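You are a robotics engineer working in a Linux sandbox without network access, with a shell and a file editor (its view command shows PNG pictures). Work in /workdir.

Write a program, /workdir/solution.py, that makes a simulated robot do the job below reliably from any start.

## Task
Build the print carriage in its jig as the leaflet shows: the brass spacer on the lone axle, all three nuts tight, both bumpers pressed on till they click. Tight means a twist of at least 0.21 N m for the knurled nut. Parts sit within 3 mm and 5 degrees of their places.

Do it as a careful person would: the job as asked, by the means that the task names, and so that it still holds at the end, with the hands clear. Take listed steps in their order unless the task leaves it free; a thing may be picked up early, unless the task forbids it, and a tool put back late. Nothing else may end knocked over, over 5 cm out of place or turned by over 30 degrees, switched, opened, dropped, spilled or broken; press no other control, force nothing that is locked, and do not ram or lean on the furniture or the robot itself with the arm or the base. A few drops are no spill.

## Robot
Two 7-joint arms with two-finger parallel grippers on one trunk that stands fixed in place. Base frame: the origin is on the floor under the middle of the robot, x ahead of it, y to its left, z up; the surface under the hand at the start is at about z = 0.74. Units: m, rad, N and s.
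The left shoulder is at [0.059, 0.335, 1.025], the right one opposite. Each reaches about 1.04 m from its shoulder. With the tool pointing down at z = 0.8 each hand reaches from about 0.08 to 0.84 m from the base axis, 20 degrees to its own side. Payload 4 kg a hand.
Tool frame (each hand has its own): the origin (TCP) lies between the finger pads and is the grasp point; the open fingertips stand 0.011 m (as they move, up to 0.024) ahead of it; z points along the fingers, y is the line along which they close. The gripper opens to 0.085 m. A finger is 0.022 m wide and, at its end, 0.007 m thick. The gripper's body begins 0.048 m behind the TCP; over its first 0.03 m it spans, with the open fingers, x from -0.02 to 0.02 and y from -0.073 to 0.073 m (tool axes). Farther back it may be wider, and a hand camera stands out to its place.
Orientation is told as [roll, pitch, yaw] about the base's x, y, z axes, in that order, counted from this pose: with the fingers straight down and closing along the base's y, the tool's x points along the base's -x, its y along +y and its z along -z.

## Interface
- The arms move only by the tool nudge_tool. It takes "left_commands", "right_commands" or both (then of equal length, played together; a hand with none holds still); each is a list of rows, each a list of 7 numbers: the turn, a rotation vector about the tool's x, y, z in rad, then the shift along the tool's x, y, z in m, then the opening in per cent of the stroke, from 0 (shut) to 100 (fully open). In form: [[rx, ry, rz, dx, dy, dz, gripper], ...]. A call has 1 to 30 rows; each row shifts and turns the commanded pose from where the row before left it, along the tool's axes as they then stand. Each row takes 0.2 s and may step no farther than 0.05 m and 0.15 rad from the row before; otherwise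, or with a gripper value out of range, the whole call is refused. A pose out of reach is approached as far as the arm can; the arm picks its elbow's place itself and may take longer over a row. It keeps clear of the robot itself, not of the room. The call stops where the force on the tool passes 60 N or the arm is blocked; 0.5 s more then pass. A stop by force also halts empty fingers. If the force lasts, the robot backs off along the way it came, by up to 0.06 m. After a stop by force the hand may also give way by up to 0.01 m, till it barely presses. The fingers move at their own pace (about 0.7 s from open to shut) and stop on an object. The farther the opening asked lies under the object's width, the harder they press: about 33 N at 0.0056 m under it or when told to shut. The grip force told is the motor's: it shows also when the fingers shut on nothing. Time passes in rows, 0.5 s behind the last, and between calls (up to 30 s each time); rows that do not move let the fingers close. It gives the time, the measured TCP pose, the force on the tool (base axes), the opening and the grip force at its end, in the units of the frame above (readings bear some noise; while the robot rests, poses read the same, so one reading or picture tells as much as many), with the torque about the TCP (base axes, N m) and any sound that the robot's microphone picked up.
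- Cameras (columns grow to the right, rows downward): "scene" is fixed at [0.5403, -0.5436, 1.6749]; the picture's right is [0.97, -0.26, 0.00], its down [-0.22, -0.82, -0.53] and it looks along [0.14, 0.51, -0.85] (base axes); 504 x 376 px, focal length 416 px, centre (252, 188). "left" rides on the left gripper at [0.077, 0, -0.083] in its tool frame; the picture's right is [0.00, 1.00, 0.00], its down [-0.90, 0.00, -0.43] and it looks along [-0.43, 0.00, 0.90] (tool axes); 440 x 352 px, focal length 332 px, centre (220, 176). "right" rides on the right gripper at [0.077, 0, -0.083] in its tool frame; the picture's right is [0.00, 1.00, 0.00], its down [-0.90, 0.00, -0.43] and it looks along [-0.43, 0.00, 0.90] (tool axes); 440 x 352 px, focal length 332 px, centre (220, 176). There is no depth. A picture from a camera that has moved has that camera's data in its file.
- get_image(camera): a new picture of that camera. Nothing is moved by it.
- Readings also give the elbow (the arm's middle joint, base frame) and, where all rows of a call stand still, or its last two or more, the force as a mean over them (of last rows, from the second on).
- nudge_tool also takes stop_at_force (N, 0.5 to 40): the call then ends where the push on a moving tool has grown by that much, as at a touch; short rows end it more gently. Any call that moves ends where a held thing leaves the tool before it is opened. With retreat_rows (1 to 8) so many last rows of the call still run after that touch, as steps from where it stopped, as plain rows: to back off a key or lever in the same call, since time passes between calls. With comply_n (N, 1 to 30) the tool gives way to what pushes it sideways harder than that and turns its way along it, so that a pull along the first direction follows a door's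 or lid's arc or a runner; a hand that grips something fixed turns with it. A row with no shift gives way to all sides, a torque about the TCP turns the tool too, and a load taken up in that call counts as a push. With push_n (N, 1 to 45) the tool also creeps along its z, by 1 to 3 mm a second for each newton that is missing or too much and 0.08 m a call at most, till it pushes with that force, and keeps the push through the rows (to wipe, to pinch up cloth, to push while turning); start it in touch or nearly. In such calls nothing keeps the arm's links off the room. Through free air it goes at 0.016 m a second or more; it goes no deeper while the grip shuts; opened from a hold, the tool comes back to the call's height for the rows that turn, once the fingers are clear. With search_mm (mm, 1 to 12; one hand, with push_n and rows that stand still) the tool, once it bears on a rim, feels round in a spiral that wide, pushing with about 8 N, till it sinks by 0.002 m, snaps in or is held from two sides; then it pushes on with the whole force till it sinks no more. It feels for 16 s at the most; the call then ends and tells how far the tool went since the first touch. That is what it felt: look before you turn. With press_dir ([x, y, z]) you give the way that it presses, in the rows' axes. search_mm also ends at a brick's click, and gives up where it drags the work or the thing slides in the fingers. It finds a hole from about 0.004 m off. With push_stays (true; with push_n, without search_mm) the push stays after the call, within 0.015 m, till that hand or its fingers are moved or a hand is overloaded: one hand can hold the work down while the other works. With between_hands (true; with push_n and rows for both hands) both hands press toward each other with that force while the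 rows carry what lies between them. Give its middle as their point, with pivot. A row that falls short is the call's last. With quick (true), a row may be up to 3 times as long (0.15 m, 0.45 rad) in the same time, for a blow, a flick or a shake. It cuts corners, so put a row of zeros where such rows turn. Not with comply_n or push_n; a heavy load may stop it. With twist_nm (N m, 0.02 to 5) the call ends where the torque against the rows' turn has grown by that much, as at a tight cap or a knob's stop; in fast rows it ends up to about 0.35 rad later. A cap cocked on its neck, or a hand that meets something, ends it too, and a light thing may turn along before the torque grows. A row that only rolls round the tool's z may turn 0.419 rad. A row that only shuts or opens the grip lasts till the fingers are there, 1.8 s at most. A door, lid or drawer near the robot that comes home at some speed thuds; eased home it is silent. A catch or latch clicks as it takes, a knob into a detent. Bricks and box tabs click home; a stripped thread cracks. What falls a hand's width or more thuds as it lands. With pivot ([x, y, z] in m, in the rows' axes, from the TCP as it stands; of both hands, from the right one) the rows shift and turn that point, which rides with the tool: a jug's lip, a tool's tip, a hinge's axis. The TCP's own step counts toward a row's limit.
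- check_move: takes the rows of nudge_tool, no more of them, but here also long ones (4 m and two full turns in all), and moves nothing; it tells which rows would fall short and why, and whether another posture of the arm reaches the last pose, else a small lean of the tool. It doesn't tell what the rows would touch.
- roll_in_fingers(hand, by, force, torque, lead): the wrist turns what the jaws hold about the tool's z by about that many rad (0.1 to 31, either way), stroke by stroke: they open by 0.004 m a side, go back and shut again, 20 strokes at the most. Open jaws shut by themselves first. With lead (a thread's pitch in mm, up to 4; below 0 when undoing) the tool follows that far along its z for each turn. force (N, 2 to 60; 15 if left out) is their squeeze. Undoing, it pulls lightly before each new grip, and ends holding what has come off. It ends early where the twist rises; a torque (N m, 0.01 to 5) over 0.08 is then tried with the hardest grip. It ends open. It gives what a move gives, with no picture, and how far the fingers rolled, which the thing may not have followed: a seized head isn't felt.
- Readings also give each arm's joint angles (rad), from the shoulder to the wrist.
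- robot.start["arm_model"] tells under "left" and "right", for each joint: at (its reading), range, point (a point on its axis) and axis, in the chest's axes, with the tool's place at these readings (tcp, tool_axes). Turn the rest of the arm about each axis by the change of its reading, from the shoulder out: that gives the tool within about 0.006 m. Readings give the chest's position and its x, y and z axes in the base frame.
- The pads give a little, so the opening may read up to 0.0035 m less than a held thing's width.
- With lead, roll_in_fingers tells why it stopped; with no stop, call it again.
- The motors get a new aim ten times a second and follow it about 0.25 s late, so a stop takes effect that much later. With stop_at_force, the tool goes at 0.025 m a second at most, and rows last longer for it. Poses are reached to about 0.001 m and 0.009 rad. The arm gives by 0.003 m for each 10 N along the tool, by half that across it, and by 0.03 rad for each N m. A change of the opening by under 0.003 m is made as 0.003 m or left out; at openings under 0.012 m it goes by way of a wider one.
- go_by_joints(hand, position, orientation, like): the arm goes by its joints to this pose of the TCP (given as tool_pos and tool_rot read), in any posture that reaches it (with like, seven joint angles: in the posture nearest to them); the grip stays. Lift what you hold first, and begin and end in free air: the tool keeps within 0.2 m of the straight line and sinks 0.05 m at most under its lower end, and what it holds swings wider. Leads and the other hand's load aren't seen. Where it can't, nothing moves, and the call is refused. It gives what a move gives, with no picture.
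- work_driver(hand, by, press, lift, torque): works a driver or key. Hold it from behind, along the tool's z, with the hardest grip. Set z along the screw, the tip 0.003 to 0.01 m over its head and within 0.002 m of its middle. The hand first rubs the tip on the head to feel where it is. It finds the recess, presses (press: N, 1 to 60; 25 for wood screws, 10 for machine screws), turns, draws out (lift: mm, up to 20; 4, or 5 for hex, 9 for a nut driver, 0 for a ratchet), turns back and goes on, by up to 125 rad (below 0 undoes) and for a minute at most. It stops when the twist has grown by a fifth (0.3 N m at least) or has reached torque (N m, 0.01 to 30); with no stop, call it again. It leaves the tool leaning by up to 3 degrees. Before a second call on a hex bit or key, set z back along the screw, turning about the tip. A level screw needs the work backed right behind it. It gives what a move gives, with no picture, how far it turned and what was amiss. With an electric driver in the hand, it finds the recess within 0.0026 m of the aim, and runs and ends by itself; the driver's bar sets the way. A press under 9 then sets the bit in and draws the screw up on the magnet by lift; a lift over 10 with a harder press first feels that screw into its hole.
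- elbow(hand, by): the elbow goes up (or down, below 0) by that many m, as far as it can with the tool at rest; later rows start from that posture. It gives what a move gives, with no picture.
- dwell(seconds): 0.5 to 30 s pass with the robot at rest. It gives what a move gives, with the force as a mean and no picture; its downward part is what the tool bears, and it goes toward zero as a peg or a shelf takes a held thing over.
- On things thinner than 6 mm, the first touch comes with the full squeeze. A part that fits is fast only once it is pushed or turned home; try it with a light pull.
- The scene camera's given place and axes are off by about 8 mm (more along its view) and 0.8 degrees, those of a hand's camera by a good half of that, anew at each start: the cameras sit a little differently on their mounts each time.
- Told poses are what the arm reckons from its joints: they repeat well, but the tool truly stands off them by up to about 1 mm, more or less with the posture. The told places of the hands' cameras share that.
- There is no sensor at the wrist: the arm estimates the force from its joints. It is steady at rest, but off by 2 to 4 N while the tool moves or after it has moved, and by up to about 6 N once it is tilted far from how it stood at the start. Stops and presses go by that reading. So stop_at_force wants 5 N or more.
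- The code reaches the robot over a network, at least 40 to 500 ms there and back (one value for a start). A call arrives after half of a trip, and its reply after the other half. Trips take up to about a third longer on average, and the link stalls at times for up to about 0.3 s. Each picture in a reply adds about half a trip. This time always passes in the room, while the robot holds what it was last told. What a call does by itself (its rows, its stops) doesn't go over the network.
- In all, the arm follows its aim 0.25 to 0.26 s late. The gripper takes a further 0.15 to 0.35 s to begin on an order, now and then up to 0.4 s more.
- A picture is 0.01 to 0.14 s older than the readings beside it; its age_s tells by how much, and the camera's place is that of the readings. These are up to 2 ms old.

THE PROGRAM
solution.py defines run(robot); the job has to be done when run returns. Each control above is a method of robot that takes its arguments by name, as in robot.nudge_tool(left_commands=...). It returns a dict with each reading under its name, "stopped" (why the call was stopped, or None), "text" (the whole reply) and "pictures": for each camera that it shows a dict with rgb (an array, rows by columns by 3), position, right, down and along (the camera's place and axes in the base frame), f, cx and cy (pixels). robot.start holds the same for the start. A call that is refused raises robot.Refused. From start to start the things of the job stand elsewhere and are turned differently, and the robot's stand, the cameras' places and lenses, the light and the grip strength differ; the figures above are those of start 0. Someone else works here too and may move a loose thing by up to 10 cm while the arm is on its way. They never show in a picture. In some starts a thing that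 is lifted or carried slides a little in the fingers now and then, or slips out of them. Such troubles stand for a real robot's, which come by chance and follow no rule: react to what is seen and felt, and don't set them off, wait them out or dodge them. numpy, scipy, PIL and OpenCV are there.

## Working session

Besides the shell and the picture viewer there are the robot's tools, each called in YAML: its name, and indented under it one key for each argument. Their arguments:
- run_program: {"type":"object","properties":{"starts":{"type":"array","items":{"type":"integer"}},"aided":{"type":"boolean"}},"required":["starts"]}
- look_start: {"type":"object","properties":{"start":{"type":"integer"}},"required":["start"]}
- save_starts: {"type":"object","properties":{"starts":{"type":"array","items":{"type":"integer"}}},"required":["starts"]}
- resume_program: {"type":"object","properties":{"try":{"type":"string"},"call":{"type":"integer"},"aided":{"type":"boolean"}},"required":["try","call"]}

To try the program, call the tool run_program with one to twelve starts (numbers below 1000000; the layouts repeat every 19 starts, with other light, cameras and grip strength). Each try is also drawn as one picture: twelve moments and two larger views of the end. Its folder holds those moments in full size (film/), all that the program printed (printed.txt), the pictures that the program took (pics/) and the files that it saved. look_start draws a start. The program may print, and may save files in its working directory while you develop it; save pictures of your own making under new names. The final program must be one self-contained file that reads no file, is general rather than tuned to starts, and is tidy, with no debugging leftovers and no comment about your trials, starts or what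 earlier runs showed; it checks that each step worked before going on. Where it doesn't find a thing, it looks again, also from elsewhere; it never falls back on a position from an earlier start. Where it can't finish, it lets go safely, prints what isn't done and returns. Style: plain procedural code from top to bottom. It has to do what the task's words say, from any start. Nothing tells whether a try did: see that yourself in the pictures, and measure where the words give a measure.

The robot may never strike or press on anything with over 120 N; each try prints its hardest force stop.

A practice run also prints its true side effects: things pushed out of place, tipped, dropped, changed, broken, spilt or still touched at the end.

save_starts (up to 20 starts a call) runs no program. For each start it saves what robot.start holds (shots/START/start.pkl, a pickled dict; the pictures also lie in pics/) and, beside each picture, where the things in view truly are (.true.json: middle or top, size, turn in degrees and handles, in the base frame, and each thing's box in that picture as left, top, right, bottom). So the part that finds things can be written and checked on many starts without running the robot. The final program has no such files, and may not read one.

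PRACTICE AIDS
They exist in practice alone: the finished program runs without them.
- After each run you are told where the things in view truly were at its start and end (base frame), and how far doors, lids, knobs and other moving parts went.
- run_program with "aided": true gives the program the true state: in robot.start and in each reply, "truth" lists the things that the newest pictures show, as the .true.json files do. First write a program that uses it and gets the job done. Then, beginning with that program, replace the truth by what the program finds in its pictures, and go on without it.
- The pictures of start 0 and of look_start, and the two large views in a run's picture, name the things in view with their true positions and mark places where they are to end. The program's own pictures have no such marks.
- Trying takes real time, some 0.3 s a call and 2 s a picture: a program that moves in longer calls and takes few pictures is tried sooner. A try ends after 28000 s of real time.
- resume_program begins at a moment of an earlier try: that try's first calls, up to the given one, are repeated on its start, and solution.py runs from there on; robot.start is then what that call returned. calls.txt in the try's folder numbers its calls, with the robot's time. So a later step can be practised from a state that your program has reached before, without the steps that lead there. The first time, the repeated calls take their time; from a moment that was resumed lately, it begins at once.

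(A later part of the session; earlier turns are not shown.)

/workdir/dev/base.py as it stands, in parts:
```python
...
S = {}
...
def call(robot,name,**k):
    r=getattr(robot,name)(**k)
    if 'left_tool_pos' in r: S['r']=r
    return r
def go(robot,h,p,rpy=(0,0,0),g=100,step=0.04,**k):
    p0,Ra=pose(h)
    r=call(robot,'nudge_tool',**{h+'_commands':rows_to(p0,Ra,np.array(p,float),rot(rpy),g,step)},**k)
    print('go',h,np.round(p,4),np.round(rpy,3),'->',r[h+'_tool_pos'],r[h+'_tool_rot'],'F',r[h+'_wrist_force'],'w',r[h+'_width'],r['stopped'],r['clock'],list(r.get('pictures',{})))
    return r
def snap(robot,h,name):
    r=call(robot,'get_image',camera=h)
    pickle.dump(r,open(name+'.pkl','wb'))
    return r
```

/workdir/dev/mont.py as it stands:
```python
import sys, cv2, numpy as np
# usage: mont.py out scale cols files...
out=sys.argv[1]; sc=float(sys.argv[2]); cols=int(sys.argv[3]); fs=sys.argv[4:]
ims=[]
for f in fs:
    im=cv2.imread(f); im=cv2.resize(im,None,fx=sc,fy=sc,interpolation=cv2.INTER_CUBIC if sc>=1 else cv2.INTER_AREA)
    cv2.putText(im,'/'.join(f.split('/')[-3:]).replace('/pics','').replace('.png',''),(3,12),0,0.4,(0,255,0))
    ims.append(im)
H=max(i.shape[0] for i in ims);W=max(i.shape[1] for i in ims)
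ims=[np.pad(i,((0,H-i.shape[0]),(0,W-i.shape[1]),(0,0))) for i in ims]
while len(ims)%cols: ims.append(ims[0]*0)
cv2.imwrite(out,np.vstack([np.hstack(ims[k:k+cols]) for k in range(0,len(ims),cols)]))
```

View /workdir/dev/a.png

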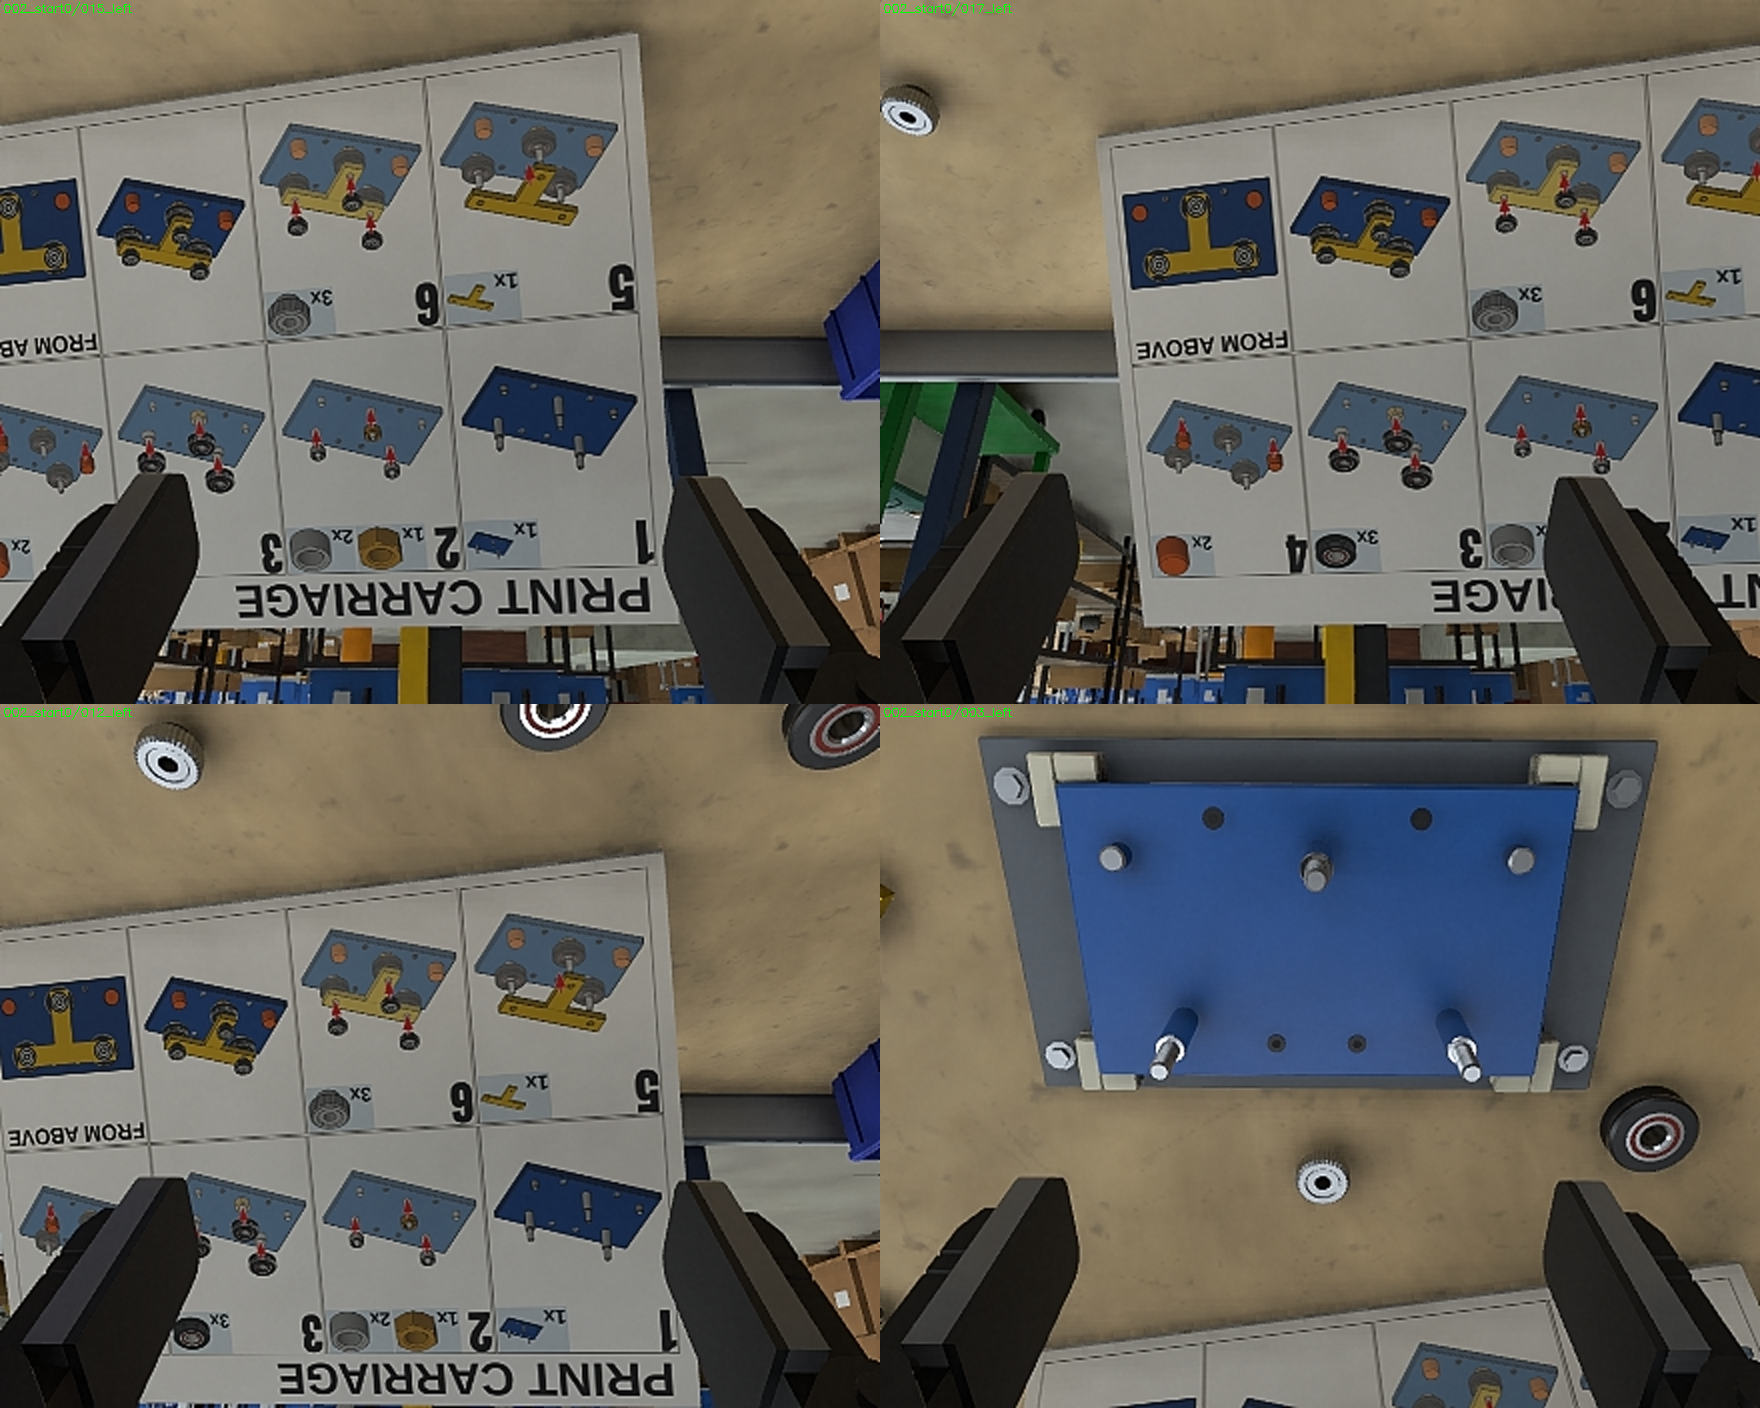

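View /workdir/dev/b.png

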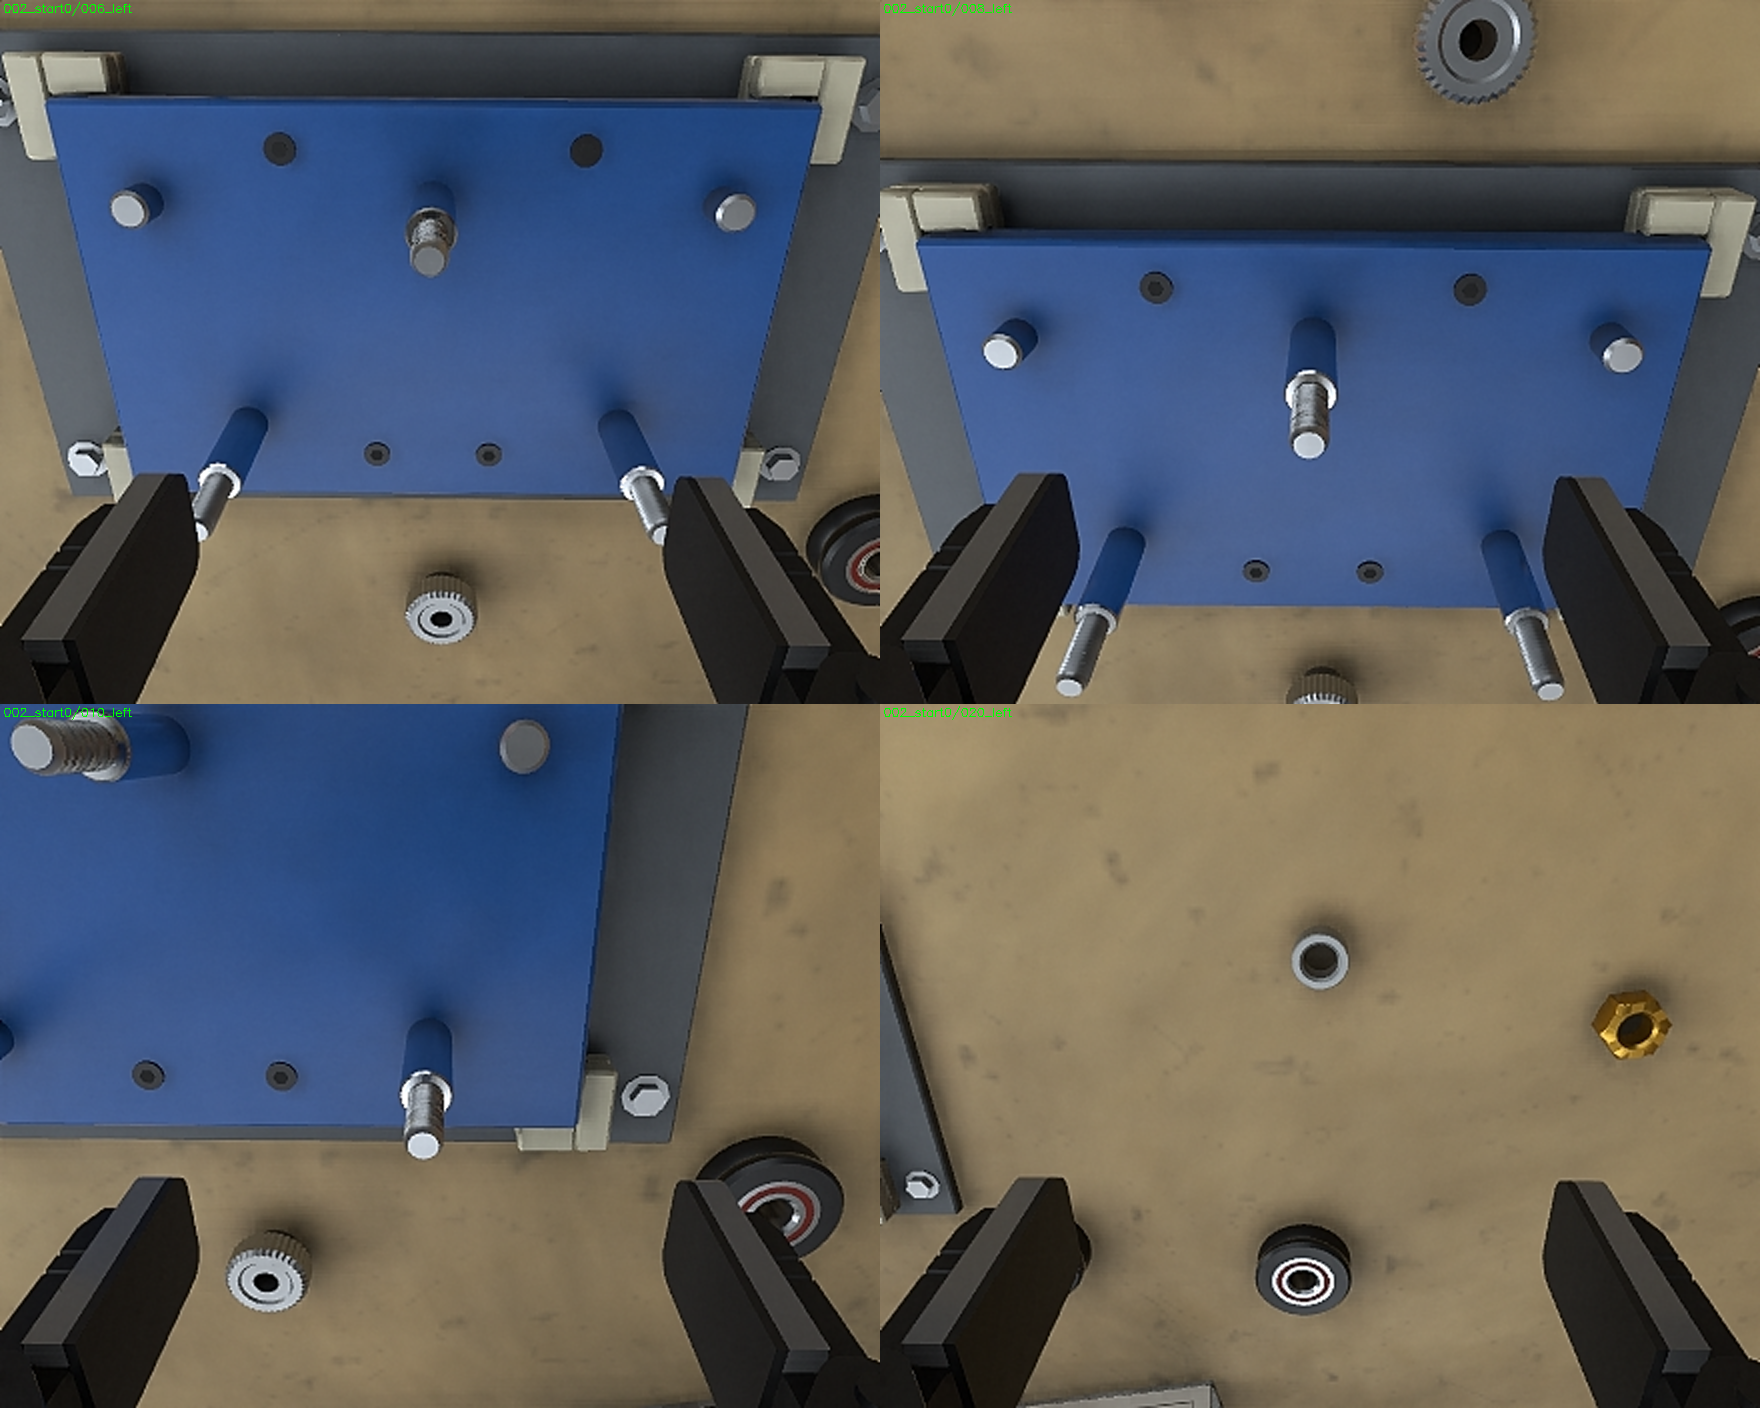

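View /workdir/dev/c.png

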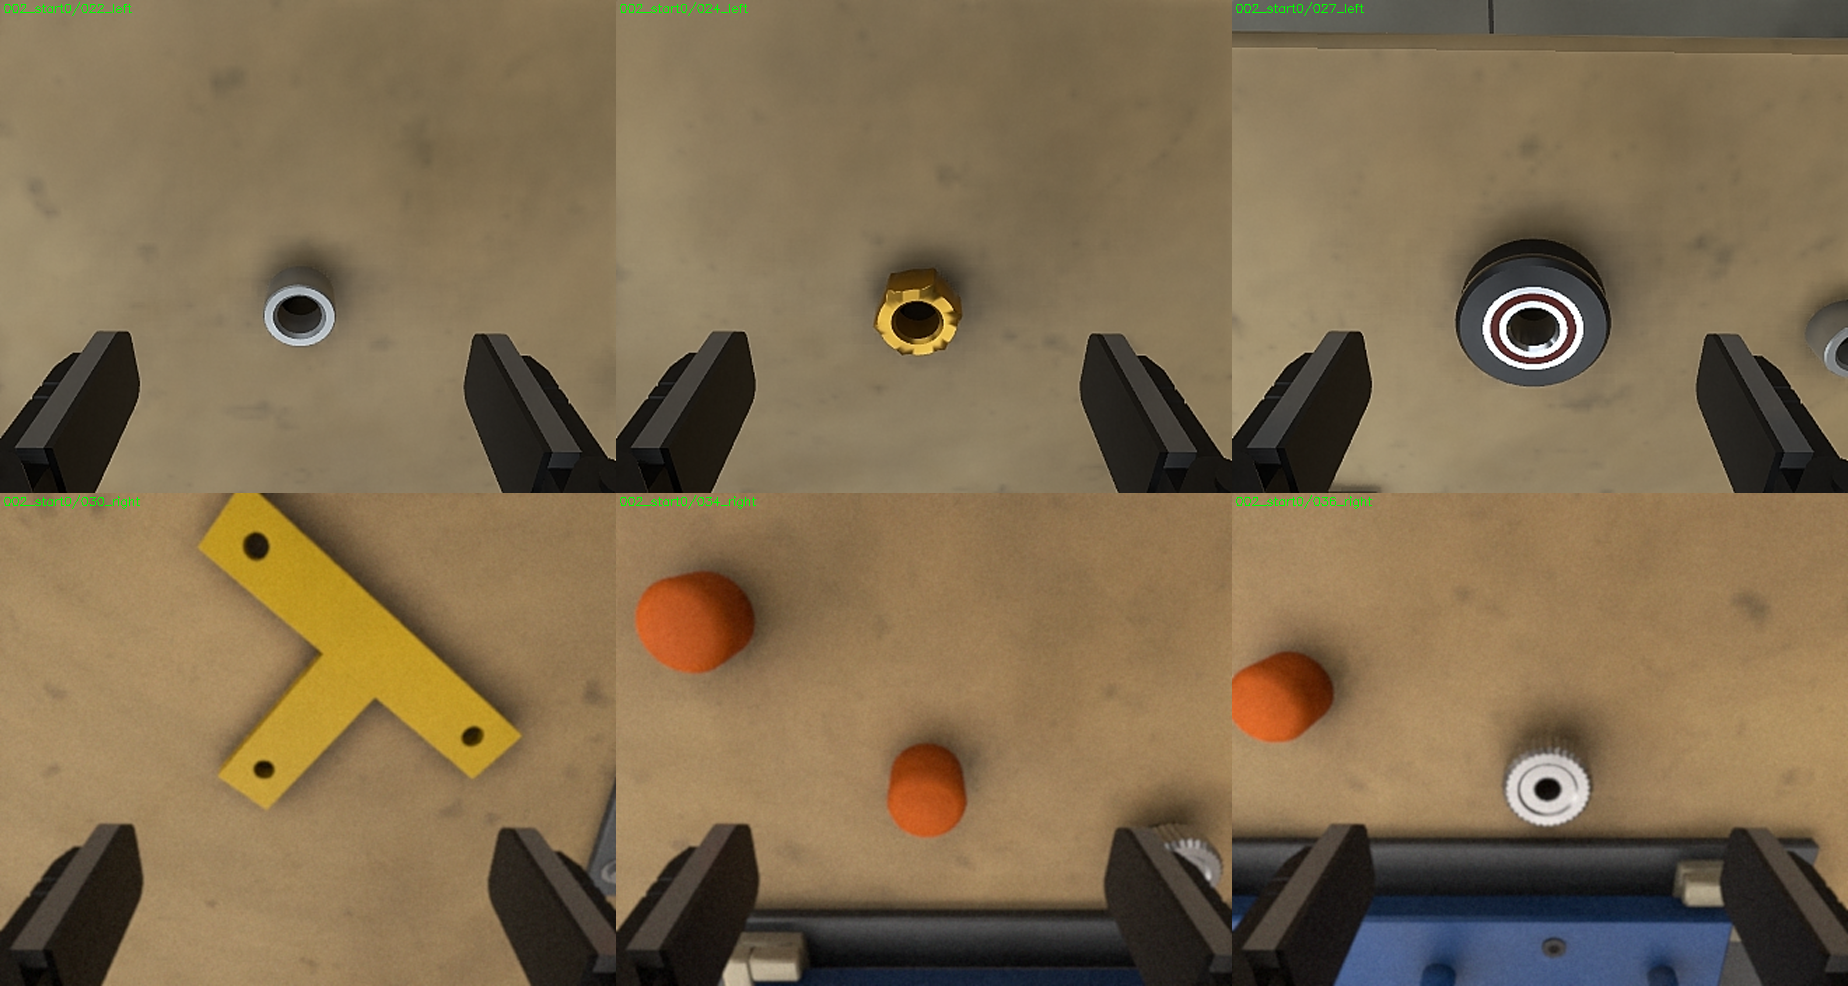

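```bash
cd /workdir; cat > dev/tri.py <<'E'
import json, numpy as np
from scipy.optimize import least_squares
from scipy.spatial.transform import Rotation as Rot
obs={'003':((880,704),dict(pL=(1113,857),pR=(1521,860),a0=(1316,879),aL=(1159,1072),aR=(1471,1073),s1=(1213,818),s2=(1421,819),s3=(1276,1043),s4=(1357,1044),c1=(1056,787),c2=(1578,790),c3=(1097,1075),c4=(1532,1076))),
'006':((0,0),dict(pL=(127,210),pR=(736,213),a0=(429,262),s1=(280,149),s2=(586,151),s3=(377,454),s4=(489,455),c1=(48,101),c2=(820,106))),
'008':((880,0),dict(pL=(1000,352),pR=(1623,355),a0=(1309,445),aL=(1069,688),aR=(1550,691),s1=(1156,288),s2=(1470,289),s3=(1256,571),s4=(1370,572),c1=(918,246),c2=(1708,250))),
'010':((0,704),dict(a0=(31,746),pR=(524,746),aR=(423,1146),s3=(148,1075),s4=(281,1077),c4=(575,1127)))}
cams={k:json.load(open(f'runs/002_start0/pics/{k}_left.json')) for k in obs}
names=list(obs['003'][1])
def res(x):
    r=[]
    for k,(o,d) in obs.items():
        c=cams[k];R=np.array([c['right'],c['down'],c['along']]).T@Rot.from_rotvec(x[:3]).as_matrix()
        for n,uv in d.items():
            q=R.T@(x[3:].reshape(-1,3)[names.index(n)]-c['position'])
            r+=[332*q[0]/q[2]+220-(uv[0]-o[0])/2,332*q[1]/q[2]+176-(uv[1]-o[1])/2]
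    return np.r_[r,x[:3]*30]
s=least_squares(res,np.r_[0,0,0,np.tile([.64,0,.77],len(names))])
print(s.x[:3],np.std(s.fun))
for n,p in zip(names,s.x[3:].reshape(-1,3)): print(n,((p-[.64,-.02,0])*1000).round(1))
E
python3 dev/tri.py
```

```text
[-6.52873509e-03 -1.31669117e-05 -8.80285723e-03] 0.3397000350203618
pL [-35.6 -78.7 777. ]
pR [-34.7  76.4 773.9]
a0 [-34.6  -1.7 814.8]
aL [ 34.9 -59.4 816.1]
aR [ 35.1  56.4 815.7]
s1 [-48.7 -41.4 765.8]
s2 [-48.6  38.4 764.7]
s3 [ 46.7 -19.5 764.8]
s4 [ 46.8  16.7 765. ]
c1 [-59.6 -98.9 766. ]
c2 [-59.7  96.1 765.3]
c3 [-532.6  330.3 1910.4]
c4 [ 64.   98.2 761.6]
```

```bash
cd /workdir
cat dev/base.py > solution.py; cat >> solution.py <<'E'
def nd(robot,h,rows,tag='',**k):
    r=call(robot,'nudge_tool',**{h+'_commands':rows},**k)
    print(tag,r[h+'_tool_pos'],r[h+'_tool_rot'],'F',r[h+'_wrist_force'],r[h+'_moment'],'w',r[h+'_width'],r[h+'_grip_force'],r['stopped'],r['clock'])
    return r
def run(robot):
    S['r']=robot.start
    h='left'
    go(robot,'right',[0.45,-0.35,1.0])
    go(robot,h,[0.55,0.35,0.85])
    for i in range(3): nd(robot,h,[[0]*6+[100]],'zero')
    for i in range(6): nd(robot,h,[[0,0,0,0.0003,0,0,100]],'x+.3')
    for i in range(6): nd(robot,h,[[0,0,0,0,0.0003,0,100]],'y+.3')
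    for i in range(4): nd(robot,h,[[0,0,0.003,0,0,0,100]],'rz+3')
    for i in range(5): go(robot,h,[0.55,0.35,0.85])
    for g in (100,60,52,35,25,0):
        go(robot,h,[0.55,0.35,0.775],g=g)
        nd(robot,h,[[0]*6+[g]]*3,'still')
        r=nd(robot,h,[[0,0,0,0,0,0.002,g]]*15,'touch %d'%g,stop_at_force=6)
        if g==0: print(r['text'])
        nd(robot,h,[[0,0,0,0,0,-0.01,g]],'up')
    go(robot,h,[0.598,0.277,0.80],g=50)
    go(robot,h,[0.598,0.277,0.80],g=50)
    go(robot,h,[0.598,0.277,0.7665],g=50)
    snap(robot,h,'a')
    nd(robot,h,[[0]*6+[0]],'close')
    snap(robot,h,'b')
    go(robot,h,[0.598,0.277,0.86],g=0)
    go(robot,h,[0.675,0.038,0.86],g=0)
    go(robot,h,[0.675,0.038,0.846],g=0)
    go(robot,h,[0.675,0.038,0.846],g=0)
    r=snap(robot,h,'c'); print([t for t in r['truth'] if 'round' in t['name']])
    r=nd(robot,h,[[0,0,0,0,0,0.003,0]]*20,'insert',stop_at_force=6); print(r['text'])
    r=snap(robot,h,'d'); print([t for t in r['truth'] if 'round' in t['name']])
    nd(robot,h,[[0]*6+[50]],'open')
    go(robot,h,[0.675,0.038,0.846],g=50)
    r=snap(robot,h,'e'); print([t for t in r['truth'] if 'round' in t['name']])
E
```

```text
(no output)
```

run_program:
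  starts: [0]
  aided: true

```text
start 0: the program ran to its end; ended at 70 s after 66 calls; force stops 0; side effects: none; picture: runs/003_start0/film.png
truly, at the start (base frame, m): round wheel spacer middle [0.598, 0.277, 0.746], turned -155.0 degrees; guide wheel middle [0.748, 0.269, 0.747], turned 178.0 degrees; round wheel spacer middle [0.483, 0.271, 0.746], turned -159.0 degrees; guide wheel middle [0.475, 0.174, 0.747], turned -142.0 degrees; hex wheel spacer middle [0.624, 0.396, 0.746], turned -141.0 degrees; guide wheel middle [0.739, 0.147, 0.747], turned 34.0 degrees; wheel yoke middle [0.615, -0.295, 0.745], turned 50.0 degrees; knurled nut middle [0.766, -0.017, 0.749], turned 80.0 degrees; knurled nut middle [0.533, 0.017, 0.749], turned -54.0 degrees; knurled nut middle [0.876, -0.289, 0.749], turned 56.0 degrees; end bumper middle [0.456, -0.119, 0.75], turned -20.0 degrees; end bumper middle [0.506, -0.061, 0.75], turned -159.0 degrees; carriage plate middle [0.64, -0.02, 0.783], turned -90.0 degrees
truly, at the end (base frame, m): round wheel spacer middle [0.674, 0.038, 0.77], turned -152.0 degrees; round wheel spacer middle [0.483, 0.271, 0.746], turned -159.0 degrees; guide wheel middle [0.475, 0.174, 0.747], turned -142.0 degrees; hex wheel spacer middle [0.624, 0.396, 0.746], turned -141.0 degrees; guide wheel middle [0.739, 0.147, 0.747], turned 34.0 degrees; wheel yoke middle [0.615, -0.295, 0.745], turned 50.0 degrees; knurled nut middle [0.766, -0.017, 0.749], turned 80.0 degrees; knurled nut middle [0.533, 0.017, 0.749], turned -54.0 degrees; knurled nut middle [0.876, -0.289, 0.749], turned 56.0 degrees; end bumper middle [0.456, -0.119, 0.75], turned -20.0 degrees; end bumper middle [0.506, -0.061, 0.75], turned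 -159.0 degrees; carriage plate middle [0.64, -0.02, 0.783], turned -90.0 degrees; leaflet middle [0.961, 0.029, 0.873], turned -80.0 degrees
7 None 64.6 []
go left [0.675 0.038 0.846] [0 0 0] -> [0.6747, 0.0373, 0.8451] [-0.003, -0.004, 0.0] F [-0.7, 0.1, 0.7] w 0.0207 None 65.3 []
[{'name': 'round wheel spacer', 'centre': [0.675, 0.037, 0.825], 'size': [0.021, 0.021, 0.012], 'yaw': -155.0, 'tilt': 0, 'foot_top_z': [0.819, 0.831]}, {'name': 'round wheel spacer', 'centre': [0.483, 0.271, 0.746], 'size': [0.021, 0.021, 0.012], 'yaw': -159.0, 'tilt': 0, 'foot_top_z': [0.74, 0.752]}]
insert [0.6743, 0.0378, 0.8191] [-0.002, 0.003, 0.0] F [-2.2, -1.0, 1.2] [0.23, -0.45, 0.07] w 0.0207 32.5 stopped in row 11 (left hand): the force on the tool changed by as much as was asked; the commanded pose now lies on the row's line, as far along as the tool got 68.2
clock: 68.2
left_tool_pos: [0.6743, 0.0378, 0.8191]
left_tool_rot: [-0.002, 0.003, 0.0]
left_wrist_force: [-2.2, -1.0, 1.2]
left_moment: [0.23, -0.45, 0.07]
left_width: 0.0207
left_grip_force: 32.5
left_joint angles: [0.29, 1.169, -0.541, 0.703, 0.503, 1.36, 2.505]
left_elbow: [0.4319, 0.2259, 1.1918]
right_tool_pos: [0.4499, -0.3496, 0.9999]
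right_tool_rot: [-0.002, 0.002, -0.002]
right_wrist_force: [0.4, 0.3, 1.2]
right_moment: [-0.02, -0.1, 0.05]
right_width: 0.0851
right_grip_force: 0.1
right_joint angles: [-0.864, 0.503, -1.211, 1.705, 0.49, 1.283, 2.686]
right_elbow: [0.181, -0.4871, 1.3958]
left joints allow a turn about the tool's z of: [0.698, -5.934]
chest position: [0.0, 0.0001, 1.0247]
chest axes: [[1.0, 0.0, 0.0], [0.0, 1.0, 0.0], [0.0, 0.0, 1.0]]
stopped in row 11 (left hand): the force on the tool changed by as much as was asked; the commanded pose now lies on the row's line, as far along as the tool got
[{'name': 'round wheel spacer', 'centre': [0.675, 0.038, 0.799], 'size': [0.021, 0.021, 0.012], 'yaw': -155.0, 'tilt': 1, 'foot_top_z': [0.793, 0.805]}, {'name': 'round wheel spacer', 'centre': [0.483, 0.271, 0.746], 'size': [0.021, 0.021, 0.012], 'yaw': -159.0, 'tilt': 0, 'foot_top_z': [0.74, 0.752]}]
open [0.6748, 0.0377, 0.8194] [-0.002, 0.003, 0.0] F [-1.7, -1.5, 1.5] [0.25, -0.43, -0.03] w 0.0429 0.1 None 69.5
go left [0.675 0.038 0.846] [0 0 0] -> [0.6745, 0.038, 0.8459] [0.005, -0.005, 0.0] F [0.7, -1.8, 2.0] w 0.0429 None 70.4 []
[{'name': 'round wheel spacer', 'centre': [0.674, 0.038, 0.77], 'size': [0.021, 0.021, 0.012], 'yaw': -152.0, 'tilt': 0, 'foot_top_z': [0.764, 0.776]}, {'name': 'round wheel spacer', 'centre': [0.483, 0.271, 0.746], 'size': [0.021, 0.021, 0.012], 'yaw': -159.0, 'tilt': 0, 'foot_top_z': [0.74, 0.752]}]
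```

```bash
cd /workdir; cut -c1-210 runs/003_start0/printed.txt | head -82; python3 dev/mont.py dev/a.png 1 3 $(ls runs/003_start0/pics/*_left.png | tail -n +2)
```

```text
go right [ 0.45 -0.35  1.  ] [0 0 0] -> [0.4502, -0.3499, 0.9997] [0.0, 0.002, -0.004] F [0.6, 0.6, 0.9] w 0.0851 None 1.7 []
go left [0.55 0.35 0.85] [0 0 0] -> [0.5508, 0.3504, 0.8497] [-0.004, 0.002, -0.002] F [-0.2, 1.2, 1.3] w 0.0851 None 3.5 []
zero [0.5501, 0.3504, 0.8503] [0.0, 0.0, -0.002] F [-0.3, 0.5, 1.3] [-0.29, -0.21, 0.0] w 0.0851 0.0 None 4.3
zero [0.5501, 0.3504, 0.8503] [0.0, 0.0, -0.002] F [-0.3, 0.5, 1.3] [-0.3, -0.2, 0.0] w 0.0851 0.0 None 5.1
zero [0.5501, 0.3504, 0.8503] [0.0, 0.0, -0.002] F [-0.3, 0.5, 1.4] [-0.3, -0.21, 0.01] w 0.0851 0.1 None 5.8
x+.3 [0.5501, 0.3504, 0.8503] [0.0, 0.0, -0.002] F [-0.3, 0.5, 1.4] [-0.3, -0.21, 0.0] w 0.0851 0.0 None 6.6
x+.3 [0.5501, 0.3504, 0.8503] [0.0, 0.0, -0.002] F [-0.2, 0.5, 1.3] [-0.3, -0.2, 0.0] w 0.0851 0.0 None 7.4
x+.3 [0.5489, 0.3495, 0.8503] [0.0, 0.0, -0.002] F [-1.0, 0.7, 0.8] [-0.27, -0.43, -0.15] w 0.0851 0.0 None 8.1
x+.3 [0.549, 0.3496, 0.8503] [0.0, 0.0, -0.002] F [-1.0, 0.8, 0.9] [-0.27, -0.43, -0.15] w 0.0851 0.1 None 8.9
x+.3 [0.549, 0.3496, 0.8503] [0.0, 0.0, -0.002] F [-1.0, 0.7, 0.8] [-0.26, -0.44, -0.14] w 0.0851 0.2 None 9.7
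x+.3 [0.5481, 0.3499, 0.8504] [0.0, 0.0, -0.002] F [-2.0, -0.1, 0.1] [-0.15, -0.56, -0.22] w 0.0851 0.1 None 10.4
y+.3 [0.5482, 0.3498, 0.8504] [0.0, 0.0, -0.002] F [-2.0, -0.1, 0.1] [-0.15, -0.55, -0.22] w 0.0851 0.3 None 11.2
y+.3 [0.5483, 0.3509, 0.8504] [0.0, 0.0, 0.0] F [-2.0, -1.1, 0.6] [0.0, -0.54, -0.25] w 0.0851 0.0 None 12.0
y+.3 [0.5483, 0.3507, 0.8503] [0.0, 0.0, -0.002] F [-2.0, -1.2, 0.6] [0.01, -0.54, -0.25] w 0.0851 0.1 None 12.7
y+.3 [0.5483, 0.3507, 0.8504] [0.0, 0.0, -0.002] F [-2.0, -1.2, 0.7] [0.0, -0.54, -0.25] w 0.0851 0.1 None 13.5
y+.3 [0.5487, 0.3517, 0.8503] [0.0, 0.0, -0.002] F [-2.1, -1.9, 0.5] [0.04, -0.57, -0.14] w 0.0851 0.1 None 14.3
y+.3 [0.5486, 0.3516, 0.8501] [0.0, 0.0, -0.002] F [-2.1, -1.9, 0.5] [0.05, -0.57, -0.14] w 0.0851 0.1 None 15.0
rz+3 [0.5486, 0.3516, 0.8502] [0.0, 0.0, -0.002] F [-2.1, -1.9, 0.5] [0.03, -0.58, -0.14] w 0.0851 0.0 None 15.8
rz+3 [0.5486, 0.3516, 0.8502] [0.0, 0.0, -0.002] F [-2.1, -1.9, 0.5] [0.04, -0.58, -0.15] w 0.0851 0.0 None 16.6
rz+3 [0.5486, 0.3516, 0.8502] [0.0, 0.0, -0.011] F [-1.4, -0.8, 0.6] [-0.11, -0.46, -0.15] w 0.0851 0.1 None 17.3
rz+3 [0.5486, 0.3515, 0.8501] [0.0, 0.0, -0.011] F [-1.4, -0.9, 0.6] [-0.1, -0.47, -0.14] w 0.0851 0.0 None 18.1
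go left [0.55 0.35 0.85] [0 0 0] -> [0.5494, 0.3505, 0.8503] [0.0, 0.0, 0.0] F [-0.6, 0.0, 0.2] w 0.0851 None 18.9 []
go left [0.55 0.35 0.85] [0 0 0] -> [0.5505, 0.3498, 0.8503] [0.0, 0.0, -0.002] F [-1.1, 0.2, 0.3] w 0.0851 None 19.6 []
go left [0.55 0.35 0.85] [0 0 0] -> [0.5502, 0.3502, 0.8491] [0.0, 0.0, -0.002] F [-1.2, 1.6, 2.3] w 0.0851 None 20.4 []
go left [0.55 0.35 0.85] [0 0 0] -> [0.5499, 0.35, 0.8501] [0.0, 0.0, -0.002] F [-1.1, 1.8, 1.9] w 0.0851 None 21.2 []
go left [0.55 0.35 0.85] [0 0 0] -> [0.5499, 0.3499, 0.8501] [0.0, 0.0, 0.007] F [-1.8, 1.2, 1.8] w 0.0851 None 21.9 []
go left [0.55  0.35  0.775] [0 0 0] -> [0.5496, 0.3497, 0.7753] [0.0, 0.0, -0.001] F [-0.4, 0.9, 0.4] w 0.0851 None 23.1 []
still [0.5497, 0.35, 0.7751] [0.0, 0.0, -0.001] F [0.1, 0.8, 0.4] [-0.14, -0.16, 0.03] w 0.0851 0.1 None 24.2
touch 100 [0.5499, 0.3496, 0.7507] [0.0, 0.0, -0.001] F [-0.9, 1.1, 2.0] [-0.18, -0.13, 0.02] w 0.0851 0.1 stopped in row 14 (left hand): the force on the tool changed by as much as was asked; the commanded pos
up [0.5495, 0.3497, 0.7608] [0.0, 0.0, 0.0] F [-2.7, 2.1, -0.8] [-0.22, -0.67, -0.29] w 0.0851 0.1 None 28.3
go left [0.55  0.35  0.775] [0 0 0] -> [0.5499, 0.3499, 0.775] [0.0, 0.0, 0.0] F [-0.4, 0.0, -0.3] w 0.0511 None 29.6 []
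still [0.5499, 0.3499, 0.7749] [0.0, 0.0, 0.0] F [-0.4, -0.1, -0.3] [-0.1, -0.19, -0.23] w 0.0511 0.1 None 30.8
touch 60 [0.5502, 0.3499, 0.7606] [0.0, 0.0, 0.0] F [-0.2, -0.4, 3.2] [0.11, -0.15, -0.06] w 0.0511 0.7 stopped in row 9 (left hand): the force on the tool changed by as much as was asked; the commanded pose no
up [0.5501, 0.3502, 0.7703] [0.0, 0.0, -0.001] F [-2.8, 1.4, 1.8] [-0.23, -0.58, -0.15] w 0.0511 0.1 None 34.0
go left [0.55  0.35  0.775] [0 0 0] -> [0.5503, 0.3501, 0.7756] [0.0, 0.0, 0.0] F [-0.5, 1.2, -0.3] w 0.0444 None 35.3 []
still [0.5502, 0.3501, 0.7754] [0.0, 0.0, 0.0] F [-0.6, 1.1, -0.3] [-0.14, -0.17, -0.24] w 0.0444 0.1 None 36.4
touch 52 [0.55, 0.3495, 0.762] [0.0, 0.0, 0.0] F [-0.8, 0.7, 2.7] [-0.03, -0.28, -0.02] w 0.0444 0.1 stopped in row 9 (left hand): the force on the tool changed by as much as was asked; the commanded pose now l
up [0.5502, 0.3503, 0.7717] [0.0, 0.0, 0.0] F [-1.7, 2.3, -0.7] [-0.38, -0.33, -0.12] w 0.0444 0.0 None 39.6
go left [0.55  0.35  0.775] [0 0 0] -> [0.55, 0.3495, 0.7749] [0.0, 0.0, 0.0] F [-1.2, 0.7, -1.1] w 0.0303 None 40.9 []
still [0.55, 0.3495, 0.7749] [0.0, 0.0, 0.0] F [-1.2, 0.7, -1.1] [-0.11, -0.28, -0.28] w 0.0303 0.0 None 42.1
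touch 35 [0.5505, 0.3497, 0.7636] [0.0, 0.0, 0.0] F [-0.3, -0.4, 2.8] [0.06, -0.23, 0.0] w 0.0303 0.0 stopped in row 8 (left hand): the force on the tool changed by as much as was asked; the commanded pose now 
up [0.55, 0.35, 0.7734] [0.0, 0.0, 0.0] F [-1.5, 0.6, -0.9] [0.04, -0.36, -0.33] w 0.0303 0.1 None 44.9
go left [0.55  0.35  0.775] [0 0 0] -> [0.55, 0.3502, 0.7751] [0.0, 0.0, 0.0] F [-1.9, -0.1, 0.0] w 0.0211 None 46.2 []
still [0.5499, 0.3501, 0.775] [0.0, 0.0, 0.0] F [-1.9, -0.1, 0.0] [0.13, -0.39, -0.22] w 0.0211 0.0 None 47.4
touch 25 [0.5507, 0.3497, 0.7641] [0.0, 0.0, 0.0] F [-0.7, -1.1, 2.3] [0.05, -0.19, 0.05] w 0.0211 0.2 stopped in row 8 (left hand): the force on the tool changed by as much as was asked; the commanded pose now
up [0.55, 0.3494, 0.7744] [0.0, 0.0, 0.0] F [0.4, 0.1, 0.7] [-0.15, -0.04, -0.2] w 0.0211 0.1 None 50.3
go left [0.55  0.35  0.775] [0 0 0] -> [0.55, 0.3494, 0.7744] [0.0, 0.0, 0.0] F [0.4, 0.1, 0.8] w 0.0 None 51.4 []
still [0.55, 0.3494, 0.7744] [0.0, 0.0, 0.0] F [0.4, 0.1, 0.8] [-0.15, -0.04, -0.19] w 0.0 24.2 None 52.6
touch 0 [0.5504, 0.3495, 0.764] [0.0, 0.0, 0.0] F [0.4, 2.3, 2.4] [-0.34, 0.01, -0.05] w 0.0 24.0 stopped in row 9 (left hand): the force on the tool changed by as much as was asked; the commanded pose now lies
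clock: 54.9
left_tool_pos: [0.5504, 0.3495, 0.764]
left_tool_rot: [0.0, 0.0, 0.0]
left_wrist_force: [0.4, 2.3, 2.4]
left_moment: [-0.34, 0.01, -0.05]
left_width: 0.0
left_grip_force: 24.0
left_joint angles: [-0.363, 0.867, -0.522, 1.681, 0.586, 0.756, 2.698]
left_elbow: [0.3561, 0.4491, 1.3001]
right_tool_pos: [0.4499, -0.3496, 0.9999]
right_tool_rot: [-0.002, 0.002, -0.002]
right_wrist_force: [0.5, 0.3, 0.6]
right_moment: [-0.16, -0.01, 0.1]
right_width: 0.0851
right_grip_force: 0.1
right_joint angles: [-0.864, 0.503, -1.211, 1.705, 0.49, 1.283, 2.686]
right_elbow: [0.1809, -0.4871, 1.396]
left joints allow a turn about the tool's z of: [0.698, -6.283]
chest position: [0.0, 0.0001, 1.0247]
chest axes: [[1.0, 0.0, 0.0], [0.0, 1.0, 0.0], [0.0, 0.0, 1.0]]
stopped in row 9 (left hand): the force on the tool changed by as much as was asked; the commanded pose now lies on the row's line, as far along as the tool got
up [0.5504, 0.3506, 0.774] [0.0, -0.002, 0.0] F [-2.2, 0.5, -0.3] [-0.31, -0.34, -0.16] w 0.0 24.6 None 55.6
go left [0.598 0.277 0.8  ] [0 0 0] -> [0.5974, 0.2761, 0.7995] [0.0, 0.002, 0.0] F [-2.8, -0.8, 0.6] w 0.0425 None 56.9 []
go left [0.598 0.277 0.8  ] [0 0 0] -> [0.5986, 0.278, 0.8005] [0.0, 0.0, 0.002] F [-1.4, -1.2, 0.2] w 0.0425 None 57.7 []
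go left [0.598  0.277  0.7665] [0 0 0] -> [0.5973, 0.2768, 0.7657] [0.0, 0.002, 0.002] F [-1.8, 1.3, 2.5] w 0.0425 None 58.4 []
close [0.5973, 0.277, 0.766] [0.0, 0.0, 0.002] F [-1.8, 1.4, 2.4] [-0.26, -0.42, 0.16] w 0.0207 32.9 None 60.4
go left [0.598 0.277 0.86 ] [0 0 0] -> [0.5984, 0.2766, 0.8605] [0.0, 0.0, -0.009] F [-0.7, 1.5, 0.3] w 0.0207 None 61.8 []
go left [0.675 0.038 0.86 ] [0 0 0] -> [0.676, 0.0381, 0.8586] [0.002, 0.005, 0.002] F [-2.1, 0.8, -0.6] w 0.0207 None 63.8 []
go left [0.675 0.038 0.846] [0 0 0] -> [0.6752, 0.0385, 0.8476] [-0.003, -0.005, 0.0] F [-0.3, -0.6, 1.2] w 0.0207 None 64.6 []
go left [0.675 0.038 0.846] [0 0 0] -> [0.6747, 0.0373, 0.8451] [-0.003, -0.004, 0.0] F [-0.7, 0.1, 0.7] w 0.0207 None 65.3 []
[{'name': 'round wheel spacer', 'centre': [0.675, 0.037, 0.825], 'size': [0.021, 0.021, 0.012], 'yaw': -155.0, 'tilt': 0, 'foot_top_z': [0.819, 0.831]}, {'name': 'round wheel spacer', 'centre': [0.483, 0.271, 0
insert [0.6743, 0.0378, 0.8191] [-0.002, 0.003, 0.0] F [-2.2, -1.0, 1.2] [0.23, -0.45, 0.07] w 0.0207 32.5 stopped in row 11 (left hand): the force on the tool changed by as much as was asked; the commanded pos
clock: 68.2
```

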